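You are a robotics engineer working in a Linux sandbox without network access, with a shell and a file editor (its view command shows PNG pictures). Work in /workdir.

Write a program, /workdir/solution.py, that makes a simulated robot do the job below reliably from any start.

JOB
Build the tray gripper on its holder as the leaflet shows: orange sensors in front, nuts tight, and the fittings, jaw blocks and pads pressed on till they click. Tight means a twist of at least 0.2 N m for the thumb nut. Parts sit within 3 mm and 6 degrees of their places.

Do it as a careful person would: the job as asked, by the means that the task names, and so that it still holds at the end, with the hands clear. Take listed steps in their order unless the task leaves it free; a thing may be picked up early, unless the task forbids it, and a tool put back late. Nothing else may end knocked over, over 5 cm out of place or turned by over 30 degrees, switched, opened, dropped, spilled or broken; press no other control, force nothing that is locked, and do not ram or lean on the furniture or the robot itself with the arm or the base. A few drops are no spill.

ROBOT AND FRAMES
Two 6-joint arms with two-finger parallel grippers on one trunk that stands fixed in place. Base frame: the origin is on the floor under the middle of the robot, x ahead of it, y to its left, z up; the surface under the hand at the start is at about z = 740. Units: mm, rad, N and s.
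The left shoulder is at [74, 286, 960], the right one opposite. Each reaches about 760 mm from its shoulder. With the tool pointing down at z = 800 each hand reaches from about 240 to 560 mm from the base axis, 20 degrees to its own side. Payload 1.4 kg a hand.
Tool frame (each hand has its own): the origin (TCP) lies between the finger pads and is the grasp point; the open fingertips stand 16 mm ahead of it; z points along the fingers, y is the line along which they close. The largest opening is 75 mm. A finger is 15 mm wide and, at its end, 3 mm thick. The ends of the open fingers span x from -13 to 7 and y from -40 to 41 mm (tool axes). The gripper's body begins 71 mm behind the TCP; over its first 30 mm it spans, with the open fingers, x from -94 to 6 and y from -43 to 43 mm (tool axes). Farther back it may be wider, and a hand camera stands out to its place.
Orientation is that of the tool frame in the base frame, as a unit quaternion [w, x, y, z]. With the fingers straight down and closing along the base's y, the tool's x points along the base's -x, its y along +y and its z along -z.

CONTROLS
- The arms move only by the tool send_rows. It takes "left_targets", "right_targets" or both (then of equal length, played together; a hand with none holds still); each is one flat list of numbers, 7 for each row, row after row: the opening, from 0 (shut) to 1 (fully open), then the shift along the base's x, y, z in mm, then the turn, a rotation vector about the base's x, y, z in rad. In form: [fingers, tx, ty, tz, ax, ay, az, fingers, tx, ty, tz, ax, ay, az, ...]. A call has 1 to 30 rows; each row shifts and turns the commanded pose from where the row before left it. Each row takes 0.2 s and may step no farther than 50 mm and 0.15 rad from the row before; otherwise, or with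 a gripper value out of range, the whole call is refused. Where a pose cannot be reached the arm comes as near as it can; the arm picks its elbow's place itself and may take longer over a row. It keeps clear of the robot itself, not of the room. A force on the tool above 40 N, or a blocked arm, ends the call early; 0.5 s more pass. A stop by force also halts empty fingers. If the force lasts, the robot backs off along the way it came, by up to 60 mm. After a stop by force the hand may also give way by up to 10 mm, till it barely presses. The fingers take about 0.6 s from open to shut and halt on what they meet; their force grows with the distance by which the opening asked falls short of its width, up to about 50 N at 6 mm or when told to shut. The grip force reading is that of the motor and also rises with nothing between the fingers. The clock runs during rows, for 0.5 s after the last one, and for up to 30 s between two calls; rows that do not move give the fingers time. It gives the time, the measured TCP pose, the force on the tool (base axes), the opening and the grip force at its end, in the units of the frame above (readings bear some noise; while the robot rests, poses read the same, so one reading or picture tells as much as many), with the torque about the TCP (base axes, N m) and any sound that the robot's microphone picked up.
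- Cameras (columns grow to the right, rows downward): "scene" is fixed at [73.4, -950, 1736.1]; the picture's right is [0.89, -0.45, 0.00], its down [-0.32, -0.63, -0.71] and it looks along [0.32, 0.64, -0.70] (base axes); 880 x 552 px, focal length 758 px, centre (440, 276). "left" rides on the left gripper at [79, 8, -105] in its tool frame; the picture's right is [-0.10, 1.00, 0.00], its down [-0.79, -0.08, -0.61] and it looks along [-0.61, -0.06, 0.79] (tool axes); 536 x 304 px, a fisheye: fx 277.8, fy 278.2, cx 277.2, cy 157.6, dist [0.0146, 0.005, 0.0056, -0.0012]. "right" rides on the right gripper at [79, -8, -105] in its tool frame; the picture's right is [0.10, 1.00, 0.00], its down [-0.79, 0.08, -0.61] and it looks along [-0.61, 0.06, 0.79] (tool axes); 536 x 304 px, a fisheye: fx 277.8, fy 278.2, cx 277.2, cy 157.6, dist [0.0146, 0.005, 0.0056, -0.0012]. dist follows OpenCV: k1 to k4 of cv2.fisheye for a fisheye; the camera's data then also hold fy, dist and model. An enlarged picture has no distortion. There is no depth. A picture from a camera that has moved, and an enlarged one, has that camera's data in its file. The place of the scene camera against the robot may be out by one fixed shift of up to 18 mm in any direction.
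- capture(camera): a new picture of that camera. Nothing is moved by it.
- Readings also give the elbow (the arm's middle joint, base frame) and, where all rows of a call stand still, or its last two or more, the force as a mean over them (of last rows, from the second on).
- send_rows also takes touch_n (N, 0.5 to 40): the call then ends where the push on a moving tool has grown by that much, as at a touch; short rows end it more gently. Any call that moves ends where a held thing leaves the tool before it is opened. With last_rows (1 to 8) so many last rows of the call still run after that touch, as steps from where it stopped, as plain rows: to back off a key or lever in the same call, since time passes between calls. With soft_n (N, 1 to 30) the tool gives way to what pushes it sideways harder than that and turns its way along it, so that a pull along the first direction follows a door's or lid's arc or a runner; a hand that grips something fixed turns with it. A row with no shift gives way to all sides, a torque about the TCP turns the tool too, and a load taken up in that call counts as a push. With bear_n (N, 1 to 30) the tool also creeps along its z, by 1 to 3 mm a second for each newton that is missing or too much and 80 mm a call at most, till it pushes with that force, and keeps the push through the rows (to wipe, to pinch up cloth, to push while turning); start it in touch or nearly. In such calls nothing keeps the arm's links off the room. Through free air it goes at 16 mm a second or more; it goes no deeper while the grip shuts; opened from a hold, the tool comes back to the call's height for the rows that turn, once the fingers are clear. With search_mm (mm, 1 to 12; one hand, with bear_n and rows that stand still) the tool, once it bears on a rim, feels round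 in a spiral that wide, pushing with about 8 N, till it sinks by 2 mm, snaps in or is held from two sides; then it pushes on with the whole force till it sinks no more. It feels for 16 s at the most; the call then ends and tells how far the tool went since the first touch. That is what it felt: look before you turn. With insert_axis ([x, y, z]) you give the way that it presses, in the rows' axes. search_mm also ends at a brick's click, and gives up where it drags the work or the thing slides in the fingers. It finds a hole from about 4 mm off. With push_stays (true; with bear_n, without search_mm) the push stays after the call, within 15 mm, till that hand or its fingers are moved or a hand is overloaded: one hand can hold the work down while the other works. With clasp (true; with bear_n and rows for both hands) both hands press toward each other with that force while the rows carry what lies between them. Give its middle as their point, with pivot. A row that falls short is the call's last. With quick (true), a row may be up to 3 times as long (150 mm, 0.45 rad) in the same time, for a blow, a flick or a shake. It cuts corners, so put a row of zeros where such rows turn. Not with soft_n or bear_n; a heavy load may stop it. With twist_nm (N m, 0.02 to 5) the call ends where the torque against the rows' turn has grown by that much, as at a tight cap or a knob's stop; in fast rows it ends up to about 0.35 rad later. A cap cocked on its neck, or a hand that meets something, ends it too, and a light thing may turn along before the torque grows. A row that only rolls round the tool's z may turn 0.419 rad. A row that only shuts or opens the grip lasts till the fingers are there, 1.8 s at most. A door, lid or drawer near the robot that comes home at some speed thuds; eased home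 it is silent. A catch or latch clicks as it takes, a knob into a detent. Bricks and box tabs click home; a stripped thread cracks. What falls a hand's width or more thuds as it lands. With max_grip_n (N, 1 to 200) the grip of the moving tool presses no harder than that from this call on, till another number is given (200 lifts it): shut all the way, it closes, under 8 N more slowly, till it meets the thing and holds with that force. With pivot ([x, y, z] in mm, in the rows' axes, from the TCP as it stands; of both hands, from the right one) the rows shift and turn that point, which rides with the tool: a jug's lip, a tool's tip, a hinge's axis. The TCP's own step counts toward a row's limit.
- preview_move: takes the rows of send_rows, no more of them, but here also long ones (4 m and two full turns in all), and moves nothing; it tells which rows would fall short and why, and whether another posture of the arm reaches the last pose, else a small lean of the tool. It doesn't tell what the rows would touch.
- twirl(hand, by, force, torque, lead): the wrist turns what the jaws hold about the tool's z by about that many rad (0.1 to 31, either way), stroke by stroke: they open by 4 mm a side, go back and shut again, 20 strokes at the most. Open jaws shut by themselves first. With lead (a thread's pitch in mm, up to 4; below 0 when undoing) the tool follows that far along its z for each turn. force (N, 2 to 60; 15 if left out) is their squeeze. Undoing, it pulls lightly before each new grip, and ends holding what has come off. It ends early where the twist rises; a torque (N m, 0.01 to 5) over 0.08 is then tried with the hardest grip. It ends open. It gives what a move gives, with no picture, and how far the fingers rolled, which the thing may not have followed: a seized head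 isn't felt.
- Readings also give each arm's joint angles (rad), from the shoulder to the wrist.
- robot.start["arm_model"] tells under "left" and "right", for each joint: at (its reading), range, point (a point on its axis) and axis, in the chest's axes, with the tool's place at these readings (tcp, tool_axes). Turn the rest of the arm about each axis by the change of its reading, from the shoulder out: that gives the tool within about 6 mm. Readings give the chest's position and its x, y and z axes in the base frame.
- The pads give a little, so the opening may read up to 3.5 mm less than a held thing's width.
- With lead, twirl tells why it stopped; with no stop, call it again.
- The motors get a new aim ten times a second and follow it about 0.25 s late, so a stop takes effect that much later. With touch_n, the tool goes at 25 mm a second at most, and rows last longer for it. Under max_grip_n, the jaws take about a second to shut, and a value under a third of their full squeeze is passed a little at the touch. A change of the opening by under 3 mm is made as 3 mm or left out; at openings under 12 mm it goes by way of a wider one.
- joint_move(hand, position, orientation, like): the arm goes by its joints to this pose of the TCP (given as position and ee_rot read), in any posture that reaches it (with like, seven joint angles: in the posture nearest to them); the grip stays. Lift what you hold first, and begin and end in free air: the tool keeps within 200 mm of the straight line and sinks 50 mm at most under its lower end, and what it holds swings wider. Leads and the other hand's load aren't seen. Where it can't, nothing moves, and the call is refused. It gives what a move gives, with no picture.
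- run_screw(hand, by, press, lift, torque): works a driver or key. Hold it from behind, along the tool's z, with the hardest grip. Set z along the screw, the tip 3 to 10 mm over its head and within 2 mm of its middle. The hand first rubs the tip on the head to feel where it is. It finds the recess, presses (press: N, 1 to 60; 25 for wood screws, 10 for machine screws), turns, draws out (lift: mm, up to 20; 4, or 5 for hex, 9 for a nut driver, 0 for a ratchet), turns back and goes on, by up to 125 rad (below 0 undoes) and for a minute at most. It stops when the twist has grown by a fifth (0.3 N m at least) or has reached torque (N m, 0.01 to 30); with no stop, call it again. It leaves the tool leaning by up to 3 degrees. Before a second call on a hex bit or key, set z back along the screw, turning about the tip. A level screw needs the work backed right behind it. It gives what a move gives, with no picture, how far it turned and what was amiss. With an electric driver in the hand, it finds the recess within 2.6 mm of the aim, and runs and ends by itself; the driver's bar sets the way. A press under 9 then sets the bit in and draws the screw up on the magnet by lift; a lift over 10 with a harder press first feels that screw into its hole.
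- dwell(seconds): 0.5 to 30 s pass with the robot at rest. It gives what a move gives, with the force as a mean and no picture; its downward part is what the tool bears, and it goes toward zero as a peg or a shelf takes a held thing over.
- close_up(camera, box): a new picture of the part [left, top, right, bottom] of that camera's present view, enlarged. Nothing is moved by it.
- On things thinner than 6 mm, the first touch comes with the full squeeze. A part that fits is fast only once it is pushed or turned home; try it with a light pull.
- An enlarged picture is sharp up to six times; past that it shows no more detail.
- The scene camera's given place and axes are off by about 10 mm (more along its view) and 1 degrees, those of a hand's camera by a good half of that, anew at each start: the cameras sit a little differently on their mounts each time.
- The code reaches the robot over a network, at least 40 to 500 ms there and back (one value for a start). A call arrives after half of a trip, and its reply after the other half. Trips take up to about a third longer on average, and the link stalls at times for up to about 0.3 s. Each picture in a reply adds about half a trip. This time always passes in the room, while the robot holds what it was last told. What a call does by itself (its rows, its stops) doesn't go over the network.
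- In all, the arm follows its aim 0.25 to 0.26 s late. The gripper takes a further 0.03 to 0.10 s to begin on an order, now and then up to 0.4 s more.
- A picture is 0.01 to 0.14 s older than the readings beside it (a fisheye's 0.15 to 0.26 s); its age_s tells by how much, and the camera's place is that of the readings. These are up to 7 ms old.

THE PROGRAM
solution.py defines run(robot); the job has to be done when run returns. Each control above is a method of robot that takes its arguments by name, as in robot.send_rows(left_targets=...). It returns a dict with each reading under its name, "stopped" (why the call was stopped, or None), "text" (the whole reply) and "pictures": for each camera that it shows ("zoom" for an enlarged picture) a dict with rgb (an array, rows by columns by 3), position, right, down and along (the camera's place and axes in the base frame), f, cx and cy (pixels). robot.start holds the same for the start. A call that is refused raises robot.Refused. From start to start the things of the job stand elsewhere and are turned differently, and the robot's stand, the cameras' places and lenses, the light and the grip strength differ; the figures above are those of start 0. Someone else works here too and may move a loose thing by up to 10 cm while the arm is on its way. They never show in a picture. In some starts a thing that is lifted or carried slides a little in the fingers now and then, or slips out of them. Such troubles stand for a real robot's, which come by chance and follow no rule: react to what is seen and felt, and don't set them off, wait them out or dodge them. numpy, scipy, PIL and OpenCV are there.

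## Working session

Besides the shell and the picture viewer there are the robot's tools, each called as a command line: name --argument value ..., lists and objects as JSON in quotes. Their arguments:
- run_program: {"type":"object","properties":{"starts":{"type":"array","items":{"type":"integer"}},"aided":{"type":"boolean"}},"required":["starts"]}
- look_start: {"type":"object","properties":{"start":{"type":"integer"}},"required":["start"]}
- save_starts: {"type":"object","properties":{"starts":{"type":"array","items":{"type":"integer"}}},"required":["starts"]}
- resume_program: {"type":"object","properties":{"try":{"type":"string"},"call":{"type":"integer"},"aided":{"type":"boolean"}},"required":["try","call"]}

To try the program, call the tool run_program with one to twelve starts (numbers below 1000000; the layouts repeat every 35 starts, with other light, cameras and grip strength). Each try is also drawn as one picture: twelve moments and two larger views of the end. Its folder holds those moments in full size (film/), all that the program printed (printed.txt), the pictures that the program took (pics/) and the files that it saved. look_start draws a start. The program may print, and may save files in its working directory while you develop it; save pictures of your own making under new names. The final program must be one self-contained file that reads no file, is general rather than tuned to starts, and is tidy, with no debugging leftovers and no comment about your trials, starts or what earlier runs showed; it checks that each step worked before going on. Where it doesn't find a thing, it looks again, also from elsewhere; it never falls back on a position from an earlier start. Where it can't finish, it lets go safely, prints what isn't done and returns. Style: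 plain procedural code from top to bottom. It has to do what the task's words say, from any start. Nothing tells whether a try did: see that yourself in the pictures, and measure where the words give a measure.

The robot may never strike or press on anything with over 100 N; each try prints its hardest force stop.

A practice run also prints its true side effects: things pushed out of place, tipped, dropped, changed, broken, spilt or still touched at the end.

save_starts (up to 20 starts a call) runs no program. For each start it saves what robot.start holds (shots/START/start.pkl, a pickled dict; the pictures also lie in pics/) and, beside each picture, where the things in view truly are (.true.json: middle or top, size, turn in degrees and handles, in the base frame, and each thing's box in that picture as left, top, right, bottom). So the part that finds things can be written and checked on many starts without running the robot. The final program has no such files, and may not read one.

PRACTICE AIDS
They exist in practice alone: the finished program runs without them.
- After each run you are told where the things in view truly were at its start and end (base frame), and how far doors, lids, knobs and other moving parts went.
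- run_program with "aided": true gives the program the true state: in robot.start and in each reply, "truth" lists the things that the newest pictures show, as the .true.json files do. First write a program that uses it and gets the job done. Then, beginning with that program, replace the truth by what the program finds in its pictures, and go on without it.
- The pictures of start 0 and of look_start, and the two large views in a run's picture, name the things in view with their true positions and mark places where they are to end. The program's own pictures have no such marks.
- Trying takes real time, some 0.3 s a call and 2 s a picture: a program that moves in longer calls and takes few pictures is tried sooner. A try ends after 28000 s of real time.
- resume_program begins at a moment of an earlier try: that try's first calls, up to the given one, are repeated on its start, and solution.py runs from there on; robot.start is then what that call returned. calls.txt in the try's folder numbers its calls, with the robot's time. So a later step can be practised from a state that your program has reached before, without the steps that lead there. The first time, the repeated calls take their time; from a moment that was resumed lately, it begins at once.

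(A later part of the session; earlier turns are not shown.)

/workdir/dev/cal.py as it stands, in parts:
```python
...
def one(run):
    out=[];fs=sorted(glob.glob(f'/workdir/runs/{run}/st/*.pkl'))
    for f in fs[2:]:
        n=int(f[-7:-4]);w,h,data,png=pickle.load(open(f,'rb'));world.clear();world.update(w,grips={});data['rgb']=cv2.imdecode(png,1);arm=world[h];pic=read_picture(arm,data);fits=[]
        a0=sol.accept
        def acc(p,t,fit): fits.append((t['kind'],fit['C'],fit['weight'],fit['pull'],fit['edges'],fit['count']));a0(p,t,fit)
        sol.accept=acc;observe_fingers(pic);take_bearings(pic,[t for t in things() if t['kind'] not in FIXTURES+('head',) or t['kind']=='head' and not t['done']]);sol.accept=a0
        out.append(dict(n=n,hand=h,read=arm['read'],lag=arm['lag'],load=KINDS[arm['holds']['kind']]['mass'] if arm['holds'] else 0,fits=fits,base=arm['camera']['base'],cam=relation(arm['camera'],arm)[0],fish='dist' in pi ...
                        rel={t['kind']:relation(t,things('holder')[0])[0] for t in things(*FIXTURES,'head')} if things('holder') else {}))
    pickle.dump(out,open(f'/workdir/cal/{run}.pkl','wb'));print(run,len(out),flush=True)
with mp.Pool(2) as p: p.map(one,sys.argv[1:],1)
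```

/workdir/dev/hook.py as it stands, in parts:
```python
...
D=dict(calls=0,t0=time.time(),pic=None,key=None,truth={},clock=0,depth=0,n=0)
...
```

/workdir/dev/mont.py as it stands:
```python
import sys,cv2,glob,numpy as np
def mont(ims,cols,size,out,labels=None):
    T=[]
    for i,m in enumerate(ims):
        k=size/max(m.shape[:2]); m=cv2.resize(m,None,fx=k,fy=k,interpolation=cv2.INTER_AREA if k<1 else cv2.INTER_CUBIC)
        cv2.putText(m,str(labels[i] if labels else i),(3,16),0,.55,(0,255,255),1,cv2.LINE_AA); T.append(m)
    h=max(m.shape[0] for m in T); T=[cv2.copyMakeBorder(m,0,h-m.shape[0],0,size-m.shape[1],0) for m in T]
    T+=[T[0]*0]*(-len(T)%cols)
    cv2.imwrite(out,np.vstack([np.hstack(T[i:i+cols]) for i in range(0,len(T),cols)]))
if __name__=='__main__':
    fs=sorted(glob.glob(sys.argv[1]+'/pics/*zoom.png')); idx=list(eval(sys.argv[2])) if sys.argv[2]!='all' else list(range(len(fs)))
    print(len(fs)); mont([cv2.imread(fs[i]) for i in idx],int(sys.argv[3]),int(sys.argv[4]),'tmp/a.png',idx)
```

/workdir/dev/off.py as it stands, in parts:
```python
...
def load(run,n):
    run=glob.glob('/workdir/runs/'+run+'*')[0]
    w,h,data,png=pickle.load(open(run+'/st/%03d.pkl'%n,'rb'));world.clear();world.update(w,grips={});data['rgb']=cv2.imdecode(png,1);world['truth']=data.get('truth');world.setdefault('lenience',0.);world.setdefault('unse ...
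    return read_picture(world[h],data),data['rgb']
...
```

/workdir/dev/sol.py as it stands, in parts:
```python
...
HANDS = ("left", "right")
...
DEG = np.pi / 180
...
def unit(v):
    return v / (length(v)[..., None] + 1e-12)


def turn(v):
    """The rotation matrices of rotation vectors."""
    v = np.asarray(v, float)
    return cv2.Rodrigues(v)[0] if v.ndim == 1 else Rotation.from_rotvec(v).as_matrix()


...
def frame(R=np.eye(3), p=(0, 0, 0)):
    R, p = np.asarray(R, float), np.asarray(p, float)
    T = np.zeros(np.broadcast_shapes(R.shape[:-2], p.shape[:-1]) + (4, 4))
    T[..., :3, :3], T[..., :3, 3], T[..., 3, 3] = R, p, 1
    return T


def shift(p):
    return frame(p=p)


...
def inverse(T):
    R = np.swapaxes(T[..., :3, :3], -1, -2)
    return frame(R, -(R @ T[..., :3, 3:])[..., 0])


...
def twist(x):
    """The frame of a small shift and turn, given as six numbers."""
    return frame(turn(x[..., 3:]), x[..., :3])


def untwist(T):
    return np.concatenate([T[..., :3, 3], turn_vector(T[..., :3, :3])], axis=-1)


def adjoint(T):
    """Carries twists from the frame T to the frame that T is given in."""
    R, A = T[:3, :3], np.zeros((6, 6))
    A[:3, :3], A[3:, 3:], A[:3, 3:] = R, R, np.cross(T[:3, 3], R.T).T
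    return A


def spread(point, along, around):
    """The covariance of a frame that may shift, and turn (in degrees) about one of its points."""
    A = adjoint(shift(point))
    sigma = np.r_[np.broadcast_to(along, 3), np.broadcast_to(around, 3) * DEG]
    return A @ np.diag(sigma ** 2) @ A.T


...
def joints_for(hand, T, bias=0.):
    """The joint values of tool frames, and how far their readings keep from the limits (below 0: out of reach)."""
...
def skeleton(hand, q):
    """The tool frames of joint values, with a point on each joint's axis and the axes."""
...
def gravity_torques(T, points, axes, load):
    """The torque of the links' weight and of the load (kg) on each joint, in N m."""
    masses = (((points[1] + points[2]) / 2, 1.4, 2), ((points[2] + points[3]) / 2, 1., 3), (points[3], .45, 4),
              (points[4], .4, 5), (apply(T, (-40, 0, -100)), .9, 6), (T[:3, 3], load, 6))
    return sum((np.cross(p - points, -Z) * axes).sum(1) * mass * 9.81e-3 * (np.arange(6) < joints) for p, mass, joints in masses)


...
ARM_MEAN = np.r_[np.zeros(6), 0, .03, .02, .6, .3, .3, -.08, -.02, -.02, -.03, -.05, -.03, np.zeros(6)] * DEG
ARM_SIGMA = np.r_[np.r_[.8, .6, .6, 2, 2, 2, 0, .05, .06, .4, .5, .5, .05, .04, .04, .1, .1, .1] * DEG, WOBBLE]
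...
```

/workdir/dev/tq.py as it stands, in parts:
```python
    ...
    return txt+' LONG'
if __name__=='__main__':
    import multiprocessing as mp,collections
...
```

```bash
cd /workdir/dev; cat > cal2.py <<'EOF'
from off import *
from scipy.optimize import least_squares
import multiprocessing as mp
HOLD={19:(531,150),16:(481,50),11:(481,50),1:(481,100),14:(531,-50)}
KS=('holder','rack','block','stand','head')
def prep(run):
    P=pickle.load(open(f'/workdir/cal/{run}.pkl','rb'));s=int(run.split('start')[1]);H=shift((HOLD[s][0]-.5,HOLD[s][1],740));rel=P[-1]['rel'];M={h:[] for h in HANDS}
    for p in P:
        q=joints_for(p['hand'],p['read'])[0];_,pts,ax=skeleton(p['hand'],q)
        if np.abs(q[3])>1.5: continue
        for k,C,W,pull,e,n in p['fits']:
            if k in KS and e>.75 and k in rel:
                A=adjoint(inverse(C));floor=A@spread([0,0,130],.5,.15)@A.T;D=np.linalg.inv(np.eye(6)+W@floor);W2=D@W;W2=(W2+W2.T)/2;v,U=np.linalg.eigh(W2);S=(U*np.sqrt(v.clip(0))).T
                off=np.linalg.pinv(W2,1e-6)@(D@pull)
                M[p['hand']].append((p['read'],pts,ax,gravity_torques(p['read'],pts,ax,p['load']),p['lag'],KS.index(k),C,S,off,q,p['base'],p['n']))
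    return {h:[np.array(c) for c in zip(*M[h])] for h in HANDS},np.array([H@rel.get(k,np.eye(4)) for k in KS])
def tool(m,p,model):
    read,pts,ax,g,lag=m[:5];e=(p[:6]+p[6:12]*g+p[12:18]*lag)*DEG;T=np.eye(4);tcp=read[:,:3,3]
    for j in range(6):
        R=turn(ax[:,j]*e[:,j,None]);T=T@frame(R,pts[:,j]-(R@pts[:,j,:,None])[...,0])
    T=T@read
    if 'pivot' in model:
        for j in range(6):
            if j>=3 or 'all' in model: T=shift(-p[24+j]*np.cross(ax[:,j]*p[j]*DEG,tcp-pts[:,j]))@T
    if 'tcp' in model:
        for j in range(3,6): T=shift(-np.cross(ax[:,j]*p[j]*DEG,tcp-pts[:,j]))@T
    if 'base' in model: T=shift(p[30:33])@T
    if 'rot' in model: T=frame(turn(p[33:36]*DEG)@T[:,:3,:3],T[:,:3,3])
    if 'links' in model:
        for j,(a,b) in enumerate(((1,2),(2,3),(3,4))): T=shift(p[36+j]*unit(pts[:,b]-pts[:,a]))@T
    return T
MEAN=np.r_[ARM_MEAN[:18]/DEG,np.zeros(21)];SIG=np.r_[ARM_SIGMA[:18]/DEG*np.r_[[1.5]*6,[2]*12],[8]*3,[2]*3,[1]*6,[10]*3,[2]*3,[6]*3];N=len(MEAN)
def fit(a):
    run,model=a;M,F0=prep(run)
    def res(x,parts=False):
        F=F0@twist(np.c_[x[2*N:].reshape(5,3)[:,:2],np.zeros((5,3)),x[2*N:].reshape(5,3)[:,2]*DEG]);out=[]
        for i,h in enumerate(HANDS):
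            m=M[h];p=x[i*N:(i+1)*N];cam=tool(m,p,model)@m[10]@twist(np.r_[p[18:21],p[21:24]*DEG])
            r=(m[7]@(untwist(inverse(m[6])@inverse(cam)@F[m[5]])-m[8])[...,None])[...,0];c=(r*r).sum(1);out.append(r*np.sqrt(np.log1p(c/12)*12/(c+1e-9))[:,None])
        if parts: return out
        return np.r_[np.concatenate(out).ravel(),(x[:2*N]-np.tile(MEAN,2))/np.tile(SIG,2),x[2*N:]/np.r_[.5,.5,.1,[5,5,1]*4]]
    r=least_squares(res,np.r_[MEAN,MEAN,np.zeros(15)],x_scale=np.r_[SIG,SIG,np.ones(15)],max_nfev=12);x=r.x;o=res(x,True)
    txt=f"{run} {model:12s} chi2 {2*r.cost:7.0f} n{len(o[0])}+{len(o[1])} mean {(o[0]**2).sum(1).mean():.1f} {(o[1]**2).sum(1).mean():.1f}"
    for i in range(2):
        p=x[i*N:(i+1)*N];txt+=f"\n      off{p[:6].round(1)} give{p[6:12].round(2)} lag{p[12:18].round(2)} cam{p[18:24].round(1)}"+(f" piv{p[24:30].round(2)}" if 'pivot' in model else '')+(f" base{p[30:33].round(1)}" if 'base' in model else '')+(f" rot{p[33:36].round(1)}" if 'rot' in model else '')+(f" links{p[36:39].round(1)}" if 'links' in model else '')
    return txt
if __name__=='__main__':
    with mp.Pool(2) as p:
        for t in p.imap(fit,[(r,m) for r in sys.argv[1].split(',') for m in sys.argv[2].split(',')]): print(t if 'v' in sys.argv else t.split('\n')[0],flush=True)
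EOF
time OMP_NUM_THREADS=1 python3 cal2.py 023_start19,023_start16 plain,pivot,base,rot,links v
```

```text
multiprocessing.pool.RemoteTraceback: 
"""
Traceback (most recent call last):
  File "/workdir/dev/cal2.py", line 42, in fit
    r=least_squares(res,np.r_[MEAN,MEAN,np.zeros(15)],x_scale=np.r_[SIG,SIG,np.ones(15)],max_nfev=12);x=r.x;o=res(x,True)
ValueError: `x_scale` must be 'jac' or array_like with positive numbers.
"""

The above exception was the direct cause of the following exception:

Traceback (most recent call last):
  File "/workdir/dev/cal2.py", line 49, in <module>
    for t in p.imap(fit,[(r,m) for r in sys.argv[1].split(',') for m in sys.argv[2].split(',')]): print(t if 'v' in sys.argv else t.split('\n')[0],flush=True)
             ~~~~~~^^^^^^^^^^^^^^^^^^^^^^^^^^^^^^^^^^^^^^^^^^^^^^^^^^^^^^^^^^^^^^^^^^^^^^^^^^^^^
ValueError: `x_scale` must be 'jac' or array_like with positive numbers.

real	0m0.457s
user	0m0.374s
sys	0m0.084s
```

```bash
cd /workdir/dev; sed -i 's/;N=len(MEAN)/;SIG=np.maximum(SIG,1e-3);N=len(MEAN)/' cal2.py; time OMP_NUM_THREADS=1 python3 cal2.py 023_start19,023_start16 plain,pivot,base,rot,links v
```

```text
023_start19 plain        chi2     522 n28+27 mean 11.9 3.6
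      off[-0.5 -4.   2.5 -5.7 -1.1  0.6] give[ 0.    0.19  0.28 -1.24 -0.74  0.3 ] lag[-0.14 -0.02  0.08  0.05 -0.51 -0.33] cam[ 1.   2.4  8.8 -0.3  0.7  0.8]
      off[-0.2 -0.4 -0.2  3.7 -0.7 -0.3] give[-0.    0.12 -0.04  0.51  2.52  0.33] lag[-0.12 -0.03  0.03  0.01 -0.09 -0.17] cam[ 1.2 -1.9 10.4 -1.   0.1 -0.3]
023_start19 pivot        chi2     411 n28+27 mean 10.2 3.2
      off[-0.6 -0.6  1.1 -6.3 -0.9  0.8] give[-0.    0.04  0.02 -0.38 -0.35  0.35] lag[-0.04  0.01 -0.01  0.04 -0.34 -0.15] cam[ 1.7  5.7 12.7  0.7  0.7  0.5] piv[-0.   -0.   -0.    0.68 -0.21  0.2 ]
      off[-0.4 -1.1  0.3  3.6 -1.1 -0.5] give[0.   0.14 0.01 0.42 2.49 0.33] lag[-0.12 -0.03  0.02 -0.01 -0.09 -0.14] cam[ 0.1 -3.1  9.1 -1.3  0.3 -0.1] piv[ 0.   -0.    0.    0.23  1.26  0.03]
023_start19 base         chi2     186 n28+27 mean 3.7 2.4
      off[ 0.1 -0.4 -0.2 -4.9 -1.3  1.1] give[ 0.    0.06  0.02 -0.22 -0.3   0.31] lag[-0.08 -0.04 -0.01 -0.03 -0.11 -0.07] cam[ 1.2 -0.2 15.5  0.1  0.3  0.7] base[-19.7   2.3   1.8]
      off[ 0.2 -0.4 -0.1  3.9 -0.9  0. ] give[-0.    0.08 -0.04  0.23  0.6   0.34] lag[-0.09 -0.02  0.04  0.04 -0.07 -0.13] cam[ 2.9 -3.2  0.3 -0.6 -0.  -0.5] base[10.6  1.3 -4.7]
023_start19 rot          chi2     509 n28+27 mean 11.9 3.2
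      off[-0.5 -4.   2.5 -5.8 -1.1  0.4] give[ 0.    0.19  0.29 -1.3  -0.7   0.28] lag[-0.14 -0.03  0.08  0.04 -0.48 -0.33] cam[ 1.   2.4  8.5 -0.3  0.8  0.7] rot[ 0.2  0.  -0.4]
      off[-0.2  0.1 -0.6  3.9 -0.8 -0. ] give[-0.    0.08 -0.04  0.86  2.3   0.3 ] lag[-0.08 -0.03  0.03  0.01 -0.08 -0.15] cam[ 1.8  0.3 11.1  0.7 -0.3 -0.5] rot[ 0.8 -1.7  0.4]
023_start19 links        chi2     335 n28+27 mean 7.2 3.4
      off[-0.4 -2.   0.6 -4.7 -1.   0.9] give[-0.    0.12  0.   -0.5  -0.79  0.28] lag[-0.07 -0.02  0.03 -0.03 -0.18 -0.16] cam[1.1 6.5 8.1 0.3 0.3 0.6] links[-8.8 -7.8  6.2]
      off[-0.3 -0.8  0.3  3.4 -0.7 -0.1] give[0.   0.12 0.01 0.37 2.45 0.33] lag[-0.13 -0.02  0.02  0.02 -0.09 -0.15] cam[ 3.4 -3.  10.2 -1.   0.3 -0.5] links[-0.8  3.3 -2.9]
023_start16 plain        chi2     673 n80+59 mean 4.8 2.9
      off[ 2.1  1.4 -1.5  2.4 -3.3  1. ] give[ 0.    0.02  0.    1.72 -1.21 -0.52] lag[-0.09 -0.02  0.02  0.03 -0.17 -0.1 ] cam[ 1.2  1.7  1.4  0.4 -0.2  0.2]
      off[ 0.3 -1.   1.3 -1.8  0.9 -2.2] give[ 0.    0.09 -0.04 -0.01 -0.91  0.29] lag[-0.03 -0.02 -0.01  0.04 -0.05 -0.04] cam[ 2.9 -2.3 -0.1 -0.1  0.2 -1.5]
023_start16 pivot        chi2     630 n80+59 mean 4.9 2.8
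      off[ 2.1  0.5 -1.1  2.9 -3.2  1.2] give[ 0.    0.04 -0.01  1.77 -0.94 -0.41] lag[-0.1  -0.01  0.03  0.03 -0.19 -0.09] cam[ 0.8 -1.1  3.2  0.2 -0.1  0. ] piv[-0.    0.   -0.    0.33 -0.07 -0.31]
      off[ 0.3 -0.2  0.5 -1.8  0.9 -2.2] give[-0.    0.05 -0.03  0.06 -1.03  0.28] lag[-0.02 -0.03 -0.01  0.04 -0.05 -0.04] cam[ 2.7 -1.6  0.   0.1  0.2 -1.6] piv[-0.   -0.   -0.    0.44  0.51  0.07]
023_start16 base         chi2     410 n80+59 mean 3.2 2.3
      off[ 1.   0.1  0.   2.3 -3.3  0.6] give[-0.    0.06 -0.    1.04 -0.31  0.  ] lag[-0.09 -0.01 -0.   -0.   -0.12 -0.1 ] cam[ 0.9 -0.3  1.7  0.2  0.1  0.2] base[12.6  3.2  1.5]
      off[-0.3 -1.2  0.9 -1.3  0.9 -2.3] give[-0.    0.1  -0.06 -0.08 -1.32  0.24] lag[ 0.   -0.04 -0.    0.04 -0.04 -0.04] cam[ 2.6  0.7 -1.3 -0.   0.3 -1.5] base[-1.8  1.5 -5.6]
023_start16 rot          chi2     605 n80+59 mean 4.6 2.0
      off[ 2.3  1.5 -1.5  2.7 -3.6  0.5] give[-0.    0.01  0.01  1.54 -0.38 -0.6 ] lag[-0.09 -0.02  0.02  0.03 -0.14 -0.08] cam[ 1.2  1.6  1.8  0.4 -0.   0.2] rot[ 0.4 -0.4 -0.6]
      off[ 0.5 -0.4  0.7 -1.3  0.9 -2.5] give[-0.    0.05  0.01 -0.04 -0.47  0.25] lag[-0.02 -0.03 -0.01  0.04 -0.07 -0.05] cam[ 2.7 -0.9  0.7  0.3  0.3 -1.3] rot[-0.1 -0.9 -0.3]
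023_start16 links        chi2     621 n80+59 mean 4.8 2.7
      off[ 2.1  0.9 -1.3  2.6 -3.3  0.9] give[-0.    0.04  0.01  1.81 -0.72 -0.68] lag[-0.09 -0.03  0.01  0.02 -0.15 -0.09] cam[ 1.  -1.   3.2  0.2 -0.1  0.3] links[ 3.   0.5 -0. ]
      off[ 0.2 -1.   1.1 -1.5  0.9 -2.3] give[ 0.    0.09 -0.08  0.44 -1.08  0.27] lag[-0.02 -0.03  0.    0.04 -0.04 -0.06] cam[ 2.7 -0.7 -0.8 -0.1  0.2 -1.5] links[ 0.5 -0.7  3.9]
real	0m3.725s
user	0m6.666s
sys	0m0.103s
```

```bash
cd /workdir/dev; sed -i 's/e>.75 and/e>.68 and/' cal2.py; OMP_NUM_THREADS=1 python3 cal2.py 022_start19,023_start16,023_start11,023_start1,023_start14 plain,base,base-pivot,base-links,base-rot;  OMP_NUM_THREADS=1 python3 cal2.py 022_start19,023_start16,023_start11,023_start1,023_start14 base v
```

```text
022_start19 plain        chi2    1316 n76+32 mean 12.2 6.8
022_start19 base         chi2     477 n76+32 mean 5.1 2.0
022_start19 base-pivot   chi2     456 n76+32 mean 4.9 1.9
022_start19 base-links   chi2     450 n76+32 mean 4.9 1.8
022_start19 base-rot     chi2     420 n76+32 mean 4.5 1.7
023_start16 plain        chi2     714 n85+63 mean 4.9 3.0
023_start16 base         chi2     443 n85+63 mean 3.3 2.3
023_start16 base-pivot   chi2     422 n85+63 mean 3.2 2.2
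023_start16 base-links   chi2     418 n85+63 mean 3.1 2.2
023_start16 base-rot     chi2     313 n85+63 mean 2.5 1.4
023_start11 plain        chi2     417 n102+83 mean 1.4 2.8
023_start11 base         chi2     363 n102+83 mean 1.3 2.7
023_start11 base-pivot   chi2     357 n102+83 mean 1.2 2.7
023_start11 base-links   chi2     358 n102+83 mean 1.3 2.7
023_start11 base-rot     chi2     341 n102+83 mean 1.2 2.6
023_start1 plain        chi2     560 n126+52 mean 3.4 1.9
023_start1 base         chi2     507 n126+52 mean 3.3 1.7
023_start1 base-pivot   chi2     491 n126+52 mean 3.1 1.6
023_start1 base-links   chi2     483 n126+52 mean 3.2 1.4
023_start1 base-rot     chi2     410 n126+52 mean 2.6 1.5
023_start14 plain        chi2     686 n49+113 mean 2.3 3.9
023_start14 base         chi2     431 n49+113 mean 1.8 3.0
023_start14 base-pivot   chi2     410 n49+113 mean 1.8 2.8
023_start14 base-links   chi2     412 n49+113 mean 1.6 2.9
023_start14 base-rot     chi2     356 n49+113 mean 1.3 2.5
022_start19 base         chi2     477 n76+32 mean 5.1 2.0
      off[ 0.4 -0.1 -0.5 -5.2 -1.2  1.2] give[ 0.    0.03  0.1   0.38 -0.29  0.44] lag[-0.1  -0.04 -0.02  0.05 -0.02 -0.03] cam[ 0.5 -1.8 18.5  0.2  0.2  0.8] base[-20.8   1.4   5. ]
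      off[ 0.6 -0.5 -0.   3.4 -0.9  0.3] give[0.   0.08 0.04 0.14 0.02 0.39] lag[-0.05 -0.07 -0.01  0.03 -0.05 -0.03] cam[ 4.9 -6.7 -1.  -0.4  0.  -0.6] base[16.8 -2.3 -0.8]
023_start16 base         chi2     443 n85+63 mean 3.3 2.3
      off[ 1.   0.1  0.   2.2 -3.3  0.6] give[ 0.    0.06 -0.    1.1  -0.32 -0.02] lag[-0.08 -0.01  0.01  0.01 -0.11 -0.09] cam[ 0.9 -0.2  1.7  0.2  0.1  0.2] base[12.4  3.3  1.6]
      off[-0.3 -1.3  0.8 -1.2  0.9 -2.3] give[ 0.    0.1  -0.07 -0.1  -1.41  0.23] lag[ 0.01 -0.03  0.01  0.04 -0.04 -0.05] cam[ 2.4  0.9 -1.5  0.   0.3 -1.5] base[-2.1  1.6 -6.5]
023_start11 base         chi2     363 n102+83 mean 1.3 2.7
      off[-0.5  0.1 -0.5 -0.4  1.9  1.4] give[-0.    0.03  0.01  0.46  0.8   0.18] lag[-0.11 -0.02 -0.   -0.   -0.01 -0.04] cam[ 0.7  3.5 -0.2 -0.1 -0.1  0.6] base[-3.9 -2.7  1.9]
      off[ 0.  -0.4  0.4 -1.6 -0.1  2.2] give[-0.    0.05 -0.03  0.04 -0.46  0.23] lag[-0.08 -0.03  0.01  0.02  0.   -0.06] cam[  4.1  -2.9 -13.7   0.6   0.2   0.7] base[-3.9 -1.8  0.9]
023_start1 base         chi2     507 n126+52 mean 3.3 1.7
      off[-0.1 -0.1 -0.7  1.4  0.4 -0. ] give[-0.    0.05  0.05  0.35 -0.31  0.05] lag[-0.07 -0.03 -0.   -0.   -0.03 -0.  ] cam[ 2.4 -0.2 -3.2  0.2  0.3 -0.2] base[ 4.2  0.6 -0.9]
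      off[ 0.  -0.8  0.2 -1.  -0.4 -3.1] give[-0.    0.07  0.05  0.14 -0.53  0.43] lag[-0.09 -0.06  0.02 -0.04  0.01 -0.09] cam[ 0.9  3.9 -8.5 -0.   1.3 -0.9] base[-1.4  2.9  1.2]
023_start14 base         chi2     431 n49+113 mean 1.8 3.0
      off[ 0.   0.3 -0.4 -0.9  0.4  0.4] give[0.   0.03 0.03 0.54 0.12 0.14] lag[-0.13 -0.01  0.05  0.06  0.02 -0.13] cam[ 0.7  3.9 -0.3  0.3  0.1  0.2] base[-2.2 -1.2  2. ]
      off[ 0.5 -0.7  0.3  2.6 -1.3  0.7] give[-0.    0.06 -0.07  0.56  0.64  0.14] lag[-0.06 -0.02 -0.01 -0.   -0.   -0.01] cam[-1.2 -3.5  7.7  0.3 -0.3  0.4] base[10.8 -1.5 -1.5]
```

```bash
cd /workdir/dev; python3 - <<'EOF'
s=open('cal2.py').read()
s=s.replace("    if 'links' in model:","    if 'tilt' in model: T=shift(pts[:,0])@frame(turn(p[33:36]*DEG))@shift(-pts[:,0])@T\n    if 'links' in model:")
s=s.replace('''if 'rot' in model else \'\'''','''if 'rot' in model or 'tilt' in model else \'\'''')
open('cal2.py','w').write(s)
EOF
OMP_NUM_THREADS=1 python3 cal2.py 022_start19,023_start16,023_start11,023_start1,023_start14 base-tilt;  OMP_NUM_THREADS=1 python3 cal2.py 022_start19,023_start16,023_start11,023_start1,023_start14 base-rot v
```

```text
022_start19 base-tilt    chi2     390 n76+32 mean 4.3 1.3
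023_start16 base-tilt    chi2     211 n85+63 mean 1.7 0.9
023_start11 base-tilt    chi2     324 n102+83 mean 1.2 2.3
023_start1 base-tilt    chi2     312 n126+52 mean 2.0 1.0
023_start14 base-tilt    chi2     334 n49+113 mean 1.1 2.4
022_start19 base-rot     chi2     420 n76+32 mean 4.5 1.7
      off[ 0.4  0.3 -0.9 -4.9 -1.5  1.1] give[-0.    0.01  0.13  0.38  0.44  0.43] lag[-0.09 -0.04 -0.    0.05 -0.02 -0.03] cam[ 0.9 -2.2 19.5  0.3  0.1  0.6] base[-21.2   1.6   6.6] rot[ 0.4 -0.5 -0. ]
      off[ 0.4 -0.  -0.   3.3 -0.7  0.4] give[-0.    0.05  0.05  0.19  0.46  0.38] lag[-0.04 -0.03  0.01  0.02 -0.08 -0.05] cam[ 4.7 -5.6 -0.8 -0.1 -0.  -0.5] base[15.3 -0.7  0.9] rot[-0.1 -0.7  0.4]
023_start16 base-rot     chi2     313 n85+63 mean 2.5 1.4
      off[ 1.1  0.3  0.   2.5 -3.7  0.4] give[-0.    0.04  0.    0.86  1.17 -0.16] lag[-0.07 -0.02  0.    0.   -0.06 -0.06] cam[0.6 0.1 2.3 0.3 0.3 0.1] base[13.3  3.4  2.4] rot[ 0.3 -0.8 -0.4]
      off[-0.4 -0.3 -0.1 -0.8  1.  -2.6] give[-0.    0.05  0.01 -0.   -0.42  0.21] lag[ 0.01 -0.04  0.01  0.03 -0.04 -0.06] cam[ 2.4  0.8  0.4  0.3  0.3 -1.2] base[-3.6  2.2 -3.9] rot[-0.2 -1.  -0.1]
023_start11 base-rot     chi2     341 n102+83 mean 1.2 2.6
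      off[-0.5  0.2 -0.5 -0.4  1.9  1.4] give[0.   0.02 0.03 0.44 1.23 0.35] lag[-0.11 -0.03 -0.01 -0.   -0.02 -0.04] cam[ 0.7  3.5  0.1 -0.1 -0.1  0.6] base[-3.5 -2.5  2.6] rot[ 0.  -0.2 -0. ]
      off[ 0.  -0.1  0.2 -1.5 -0.1  2.2] give[-0.    0.04 -0.01  0.08 -0.17  0.25] lag[-0.09 -0.03  0.01  0.01 -0.01 -0.06] cam[  3.9  -3.  -13.2   0.7   0.2   0.7] base[-4.2 -1.7  1.9] rot[ 0.  -0.3 -0.1]
023_start1 base-rot     chi2     410 n126+52 mean 2.6 1.5
      off[-0.1  0.  -0.7  1.6  0.2 -0.1] give[0.   0.04 0.06 0.28 0.07 0.22] lag[-0.08 -0.03 -0.01 -0.01 -0.06 -0.01] cam[ 2.4  0.3 -3.1  0.4  0.4 -0.2] base[ 5.1  0.4 -0.5] rot[ 0.  -0.6 -0.1]
      off[-0.1 -0.3  0.2 -0.9 -0.2 -3.1] give[ 0.    0.05  0.02  0.23 -0.11  0.28] lag[-0.08 -0.06  0.03 -0.02  0.   -0.14] cam[ 1.3  4.1 -7.9  0.3  1.3 -0.8] base[-1.9  3.3  2.9] rot[-0.3 -0.6  0.1]
023_start14 base-rot     chi2     356 n49+113 mean 1.3 2.5
      off[ 0.   0.3 -0.4 -0.7  0.2  0.3] give[-0.    0.01  0.07  0.4   0.55  0.18] lag[-0.13 -0.02  0.05  0.04  0.01 -0.11] cam[ 0.7  5.2 -0.6  0.5  0.2  0.2] base[-1.4 -1.   1.1] rot[ 0.1 -0.5 -0.1]
      off[ 0.5 -0.  -0.1  2.8 -1.3  0.6] give[-0.    0.03 -0.02  0.43  0.69  0.18] lag[-0.06 -0.02 -0.01 -0.   -0.03 -0.02] cam[-1.8 -2.8  7.4  0.4 -0.2  0.5] base[11.  -1.4 -0.8] rot[ 0.1 -0.5 -0.2]
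```

```bash
cd /workdir/dev; OMP_NUM_THREADS=1 python3 cal2.py 022_start19,023_start16,023_start11,023_start1,023_start14 base-tilt v; OMP_NUM_THREADS=1 python3 cal2.py 022_start19,023_start16,023_start11,023_start1,023_start14 base-tilt-links,base-tilt-pivot
```

```text
022_start19 base-tilt    chi2     390 n76+32 mean 4.3 1.3
      off[ 0.1  0.7 -0.7 -5.2 -1.3  1.1] give[0.   0.02 0.1  0.55 0.58 0.43] lag[-0.1  -0.05 -0.    0.03 -0.02 -0.03] cam[ 0.5 -2.2 19.5  0.3  0.2  0.8] base[-22.5   1.1   4.7] rot[ 0.1 -0.8  0.3]
      off[ 0.1  0.8  0.2  2.6 -0.9  0.2] give[0.   0.03 0.05 0.34 0.51 0.31] lag[-0.05 -0.06 -0.03  0.01 -0.08 -0.03] cam[ 4.  -7.1 -0.3 -0.3  0.1 -0.4] base[13.6 -0.3  0.9] rot[-0.3 -0.9  0.4]
023_start16 base-tilt    chi2     211 n85+63 mean 1.7 0.9
      off[ 0.3  0.7 -0.1  2.4 -3.7  0.5] give[-0.    0.03  0.    0.58  0.63 -0.18] lag[-0.08 -0.03  0.02  0.01 -0.07 -0.06] cam[1.1 0.  2.1 0.3 0.1 0.2] base[10.8  3.3 -0.1] rot[ 0.3 -0.7  0.8]
      off[-0.1  0.5  0.4 -1.4  1.  -2.3] give[-0.    0.03 -0.06  0.5   0.15  0.21] lag[-0.01 -0.01  0.01  0.04 -0.04 -0.04] cam[ 2.5 -3.   2.2  0.1  0.3 -1.4] base[-5.9  2.2 -1.9] rot[-0.3 -1.1 -0.3]
023_start11 base-tilt    chi2     324 n102+83 mean 1.2 2.3
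      off[-0.1  0.2 -0.5 -0.5  1.9  1.4] give[-0.    0.03  0.01  0.51  1.04  0.16] lag[-0.1  -0.02 -0.    0.   -0.01 -0.04] cam[ 0.7  3.4  0.1 -0.1 -0.1  0.6] base[-4.1 -2.4  1.6] rot[-0.1 -0.2 -0.4]
      off[-0.   0.4  0.2 -1.6 -0.   2.2] give[-0.    0.02 -0.03  0.3   0.26  0.25] lag[-0.09 -0.02  0.    0.01 -0.01 -0.06] cam[  3.9  -4.  -12.5   0.6   0.2   0.8] base[-5.6 -1.3  1.7] rot[-0.1 -0.5 -0. ]
023_start1 base-tilt    chi2     312 n126+52 mean 2.0 1.0
      off[-0.1  0.7 -0.6  1.3  0.3 -0.1] give[-0.    0.03  0.02  0.27  0.17  0.16] lag[-0.08 -0.04  0.   -0.01 -0.06 -0.01] cam[ 2.4 -0.1 -2.9  0.4  0.3 -0.2] base[ 3.2  1.3 -2.6] rot[-0.1 -0.8 -0.1]
      off[-0.   0.4  0.1 -1.3 -0.3 -3.1] give[0.   0.04 0.05 0.53 0.51 0.32] lag[-0.09 -0.02  0.01 -0.01  0.03 -0.11] cam[ 0.9  4.3 -6.5  0.4  1.3 -0.9] base[-4.2  3.7  1.1] rot[-0.1 -1.1 -0. ]
023_start14 base-tilt    chi2     334 n49+113 mean 1.1 2.4
      off[-0.   0.5 -0.3 -0.9  0.3  0.3] give[0.   0.03 0.04 0.51 0.78 0.16] lag[-0.12 -0.02  0.04  0.04  0.01 -0.12] cam[0.7 4.1 0.2 0.4 0.2 0.2] base[-2.8 -0.7  0.1] rot[ 0.  -0.7 -0.1]
      off[ 0.1  0.5  0.1  2.5 -1.2  0.7] give[-0.    0.03 -0.05  0.57  0.99  0.22] lag[-0.07 -0.02 -0.01 -0.   -0.02 -0.02] cam[-1.6 -3.4  7.9  0.3 -0.3  0.5] base[ 9.3 -1.5 -1.7] rot[ 0.1 -0.8  0.4]
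022_start19 base-tilt-links chi2     373 n76+32 mean 4.1 1.1
022_start19 base-tilt-pivot chi2     385 n76+32 mean 4.2 1.2
023_start16 base-tilt-links chi2     202 n85+63 mean 1.6 0.8
023_start16 base-tilt-pivot chi2     211 n85+63 mean 1.7 0.9
023_start11 base-tilt-links chi2     320 n102+83 mean 1.2 2.3
023_start11 base-tilt-pivot chi2     318 n102+83 mean 1.2 2.3
023_start1 base-tilt-links chi2     305 n126+52 mean 2.0 1.0
023_start1 base-tilt-pivot chi2     310 n126+52 mean 2.0 1.0
023_start14 base-tilt-links chi2     325 n49+113 mean 0.9 2.4
023_start14 base-tilt-pivot chi2     333 n49+113 mean 1.1 2.4
```

```bash
cd /workdir; grep -n "joints_for\|skeleton\|BASE\[" src/*.py | grep -v "^src/30_arm" | cut -c1-210
```

```text
src/40_filter.py:30:    _, points, axes = skeleton(arm["name"], joints_for(arm["name"], read)[0])
src/60_plan.py:30:    joints = skeleton(hand, q)[1]
src/60_plan.py:62:    sets = [balls_at(hand, T, gap), arm_balls(hand, joints_for(hand, T)[0])]
src/60_plan.py:70:    return joints_for(arm["name"], locate_hand(arm, read)[0])[0] - joints_for(arm["name"], read)[0]
src/60_plan.py:101:    inward, end = unit((BASE[arm["name"]] - T[:3, 3]) * [1, 1, 0]), joints_for(arm["name"], T)[0]
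src/60_plan.py:104:    q, margin = joints_for(arm["name"], np.array(stops), bias_of(arm))
src/60_plan.py:110:    end = joints_for(arm["name"], T)[0]
src/60_plan.py:113:    heights = balls_at(arm["name"], skeleton(arm["name"], q)[0], 0.)[0][..., 2].min(1)
src/60_plan.py:125:        tips = skeleton(hand, a)[0][..., :3, 3] - skeleton(hand, b)[0][..., :3, 3]
src/60_plan.py:131:        T = skeleton(hand, np.linspace(a, b, int(effort(a, b) * 30) + 2))[0]
src/60_plan.py:140:    q = np.array([*joints_for(hand, ends)[0], *stops_near(arm, ends[0]), *stops_near(arm, ends[1])])
src/60_plan.py:216:    margin = joints_for(hand, tools, bias)[1] + .04 * slack
src/60_plan.py:219:        margin[near] = np.minimum(margin[near], joints_for(hand, T, bias)[1] + .02 + .04 * slack)
src/60_plan.py:403:            reach = min(length((place - BASE[hand])[:2]) for hand in HANDS)
src/70_motion.py:36:    q = joints_for(hand, frames if free else np.array([before, arm["read"]]))[0]
src/70_motion.py:89:    q = joints_for(hand, there)[0]
src/70_motion.py:90:    _, points, axes = skeleton(hand, q)
src/70_motion.py:95:    aims += [*skeleton(hand, q + np.outer(np.arange(1, count + 1) / count, give))[0]]
src/70_motion.py:107:        T = skeleton(hand, np.linspace(a, b, 41))[0]
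src/70_motion.py:113:    biases = np.linspace(bias_of(arm), bias_of(arm, reading_for(arm, skeleton(hand, path[-1])[0])), len(q))
src/70_motion.py:114:    return not send(arm, skeleton(hand, np.array(q) - biases)[0][1:], rest=2)["stopped"]
src/70_motion.py:123:    goal = skeleton(arm["name"], PARKED[arm["name"]])[0] if goal is None else goal
src/70_motion.py:187:        tools = skeleton(arm["name"], q)[0]
```

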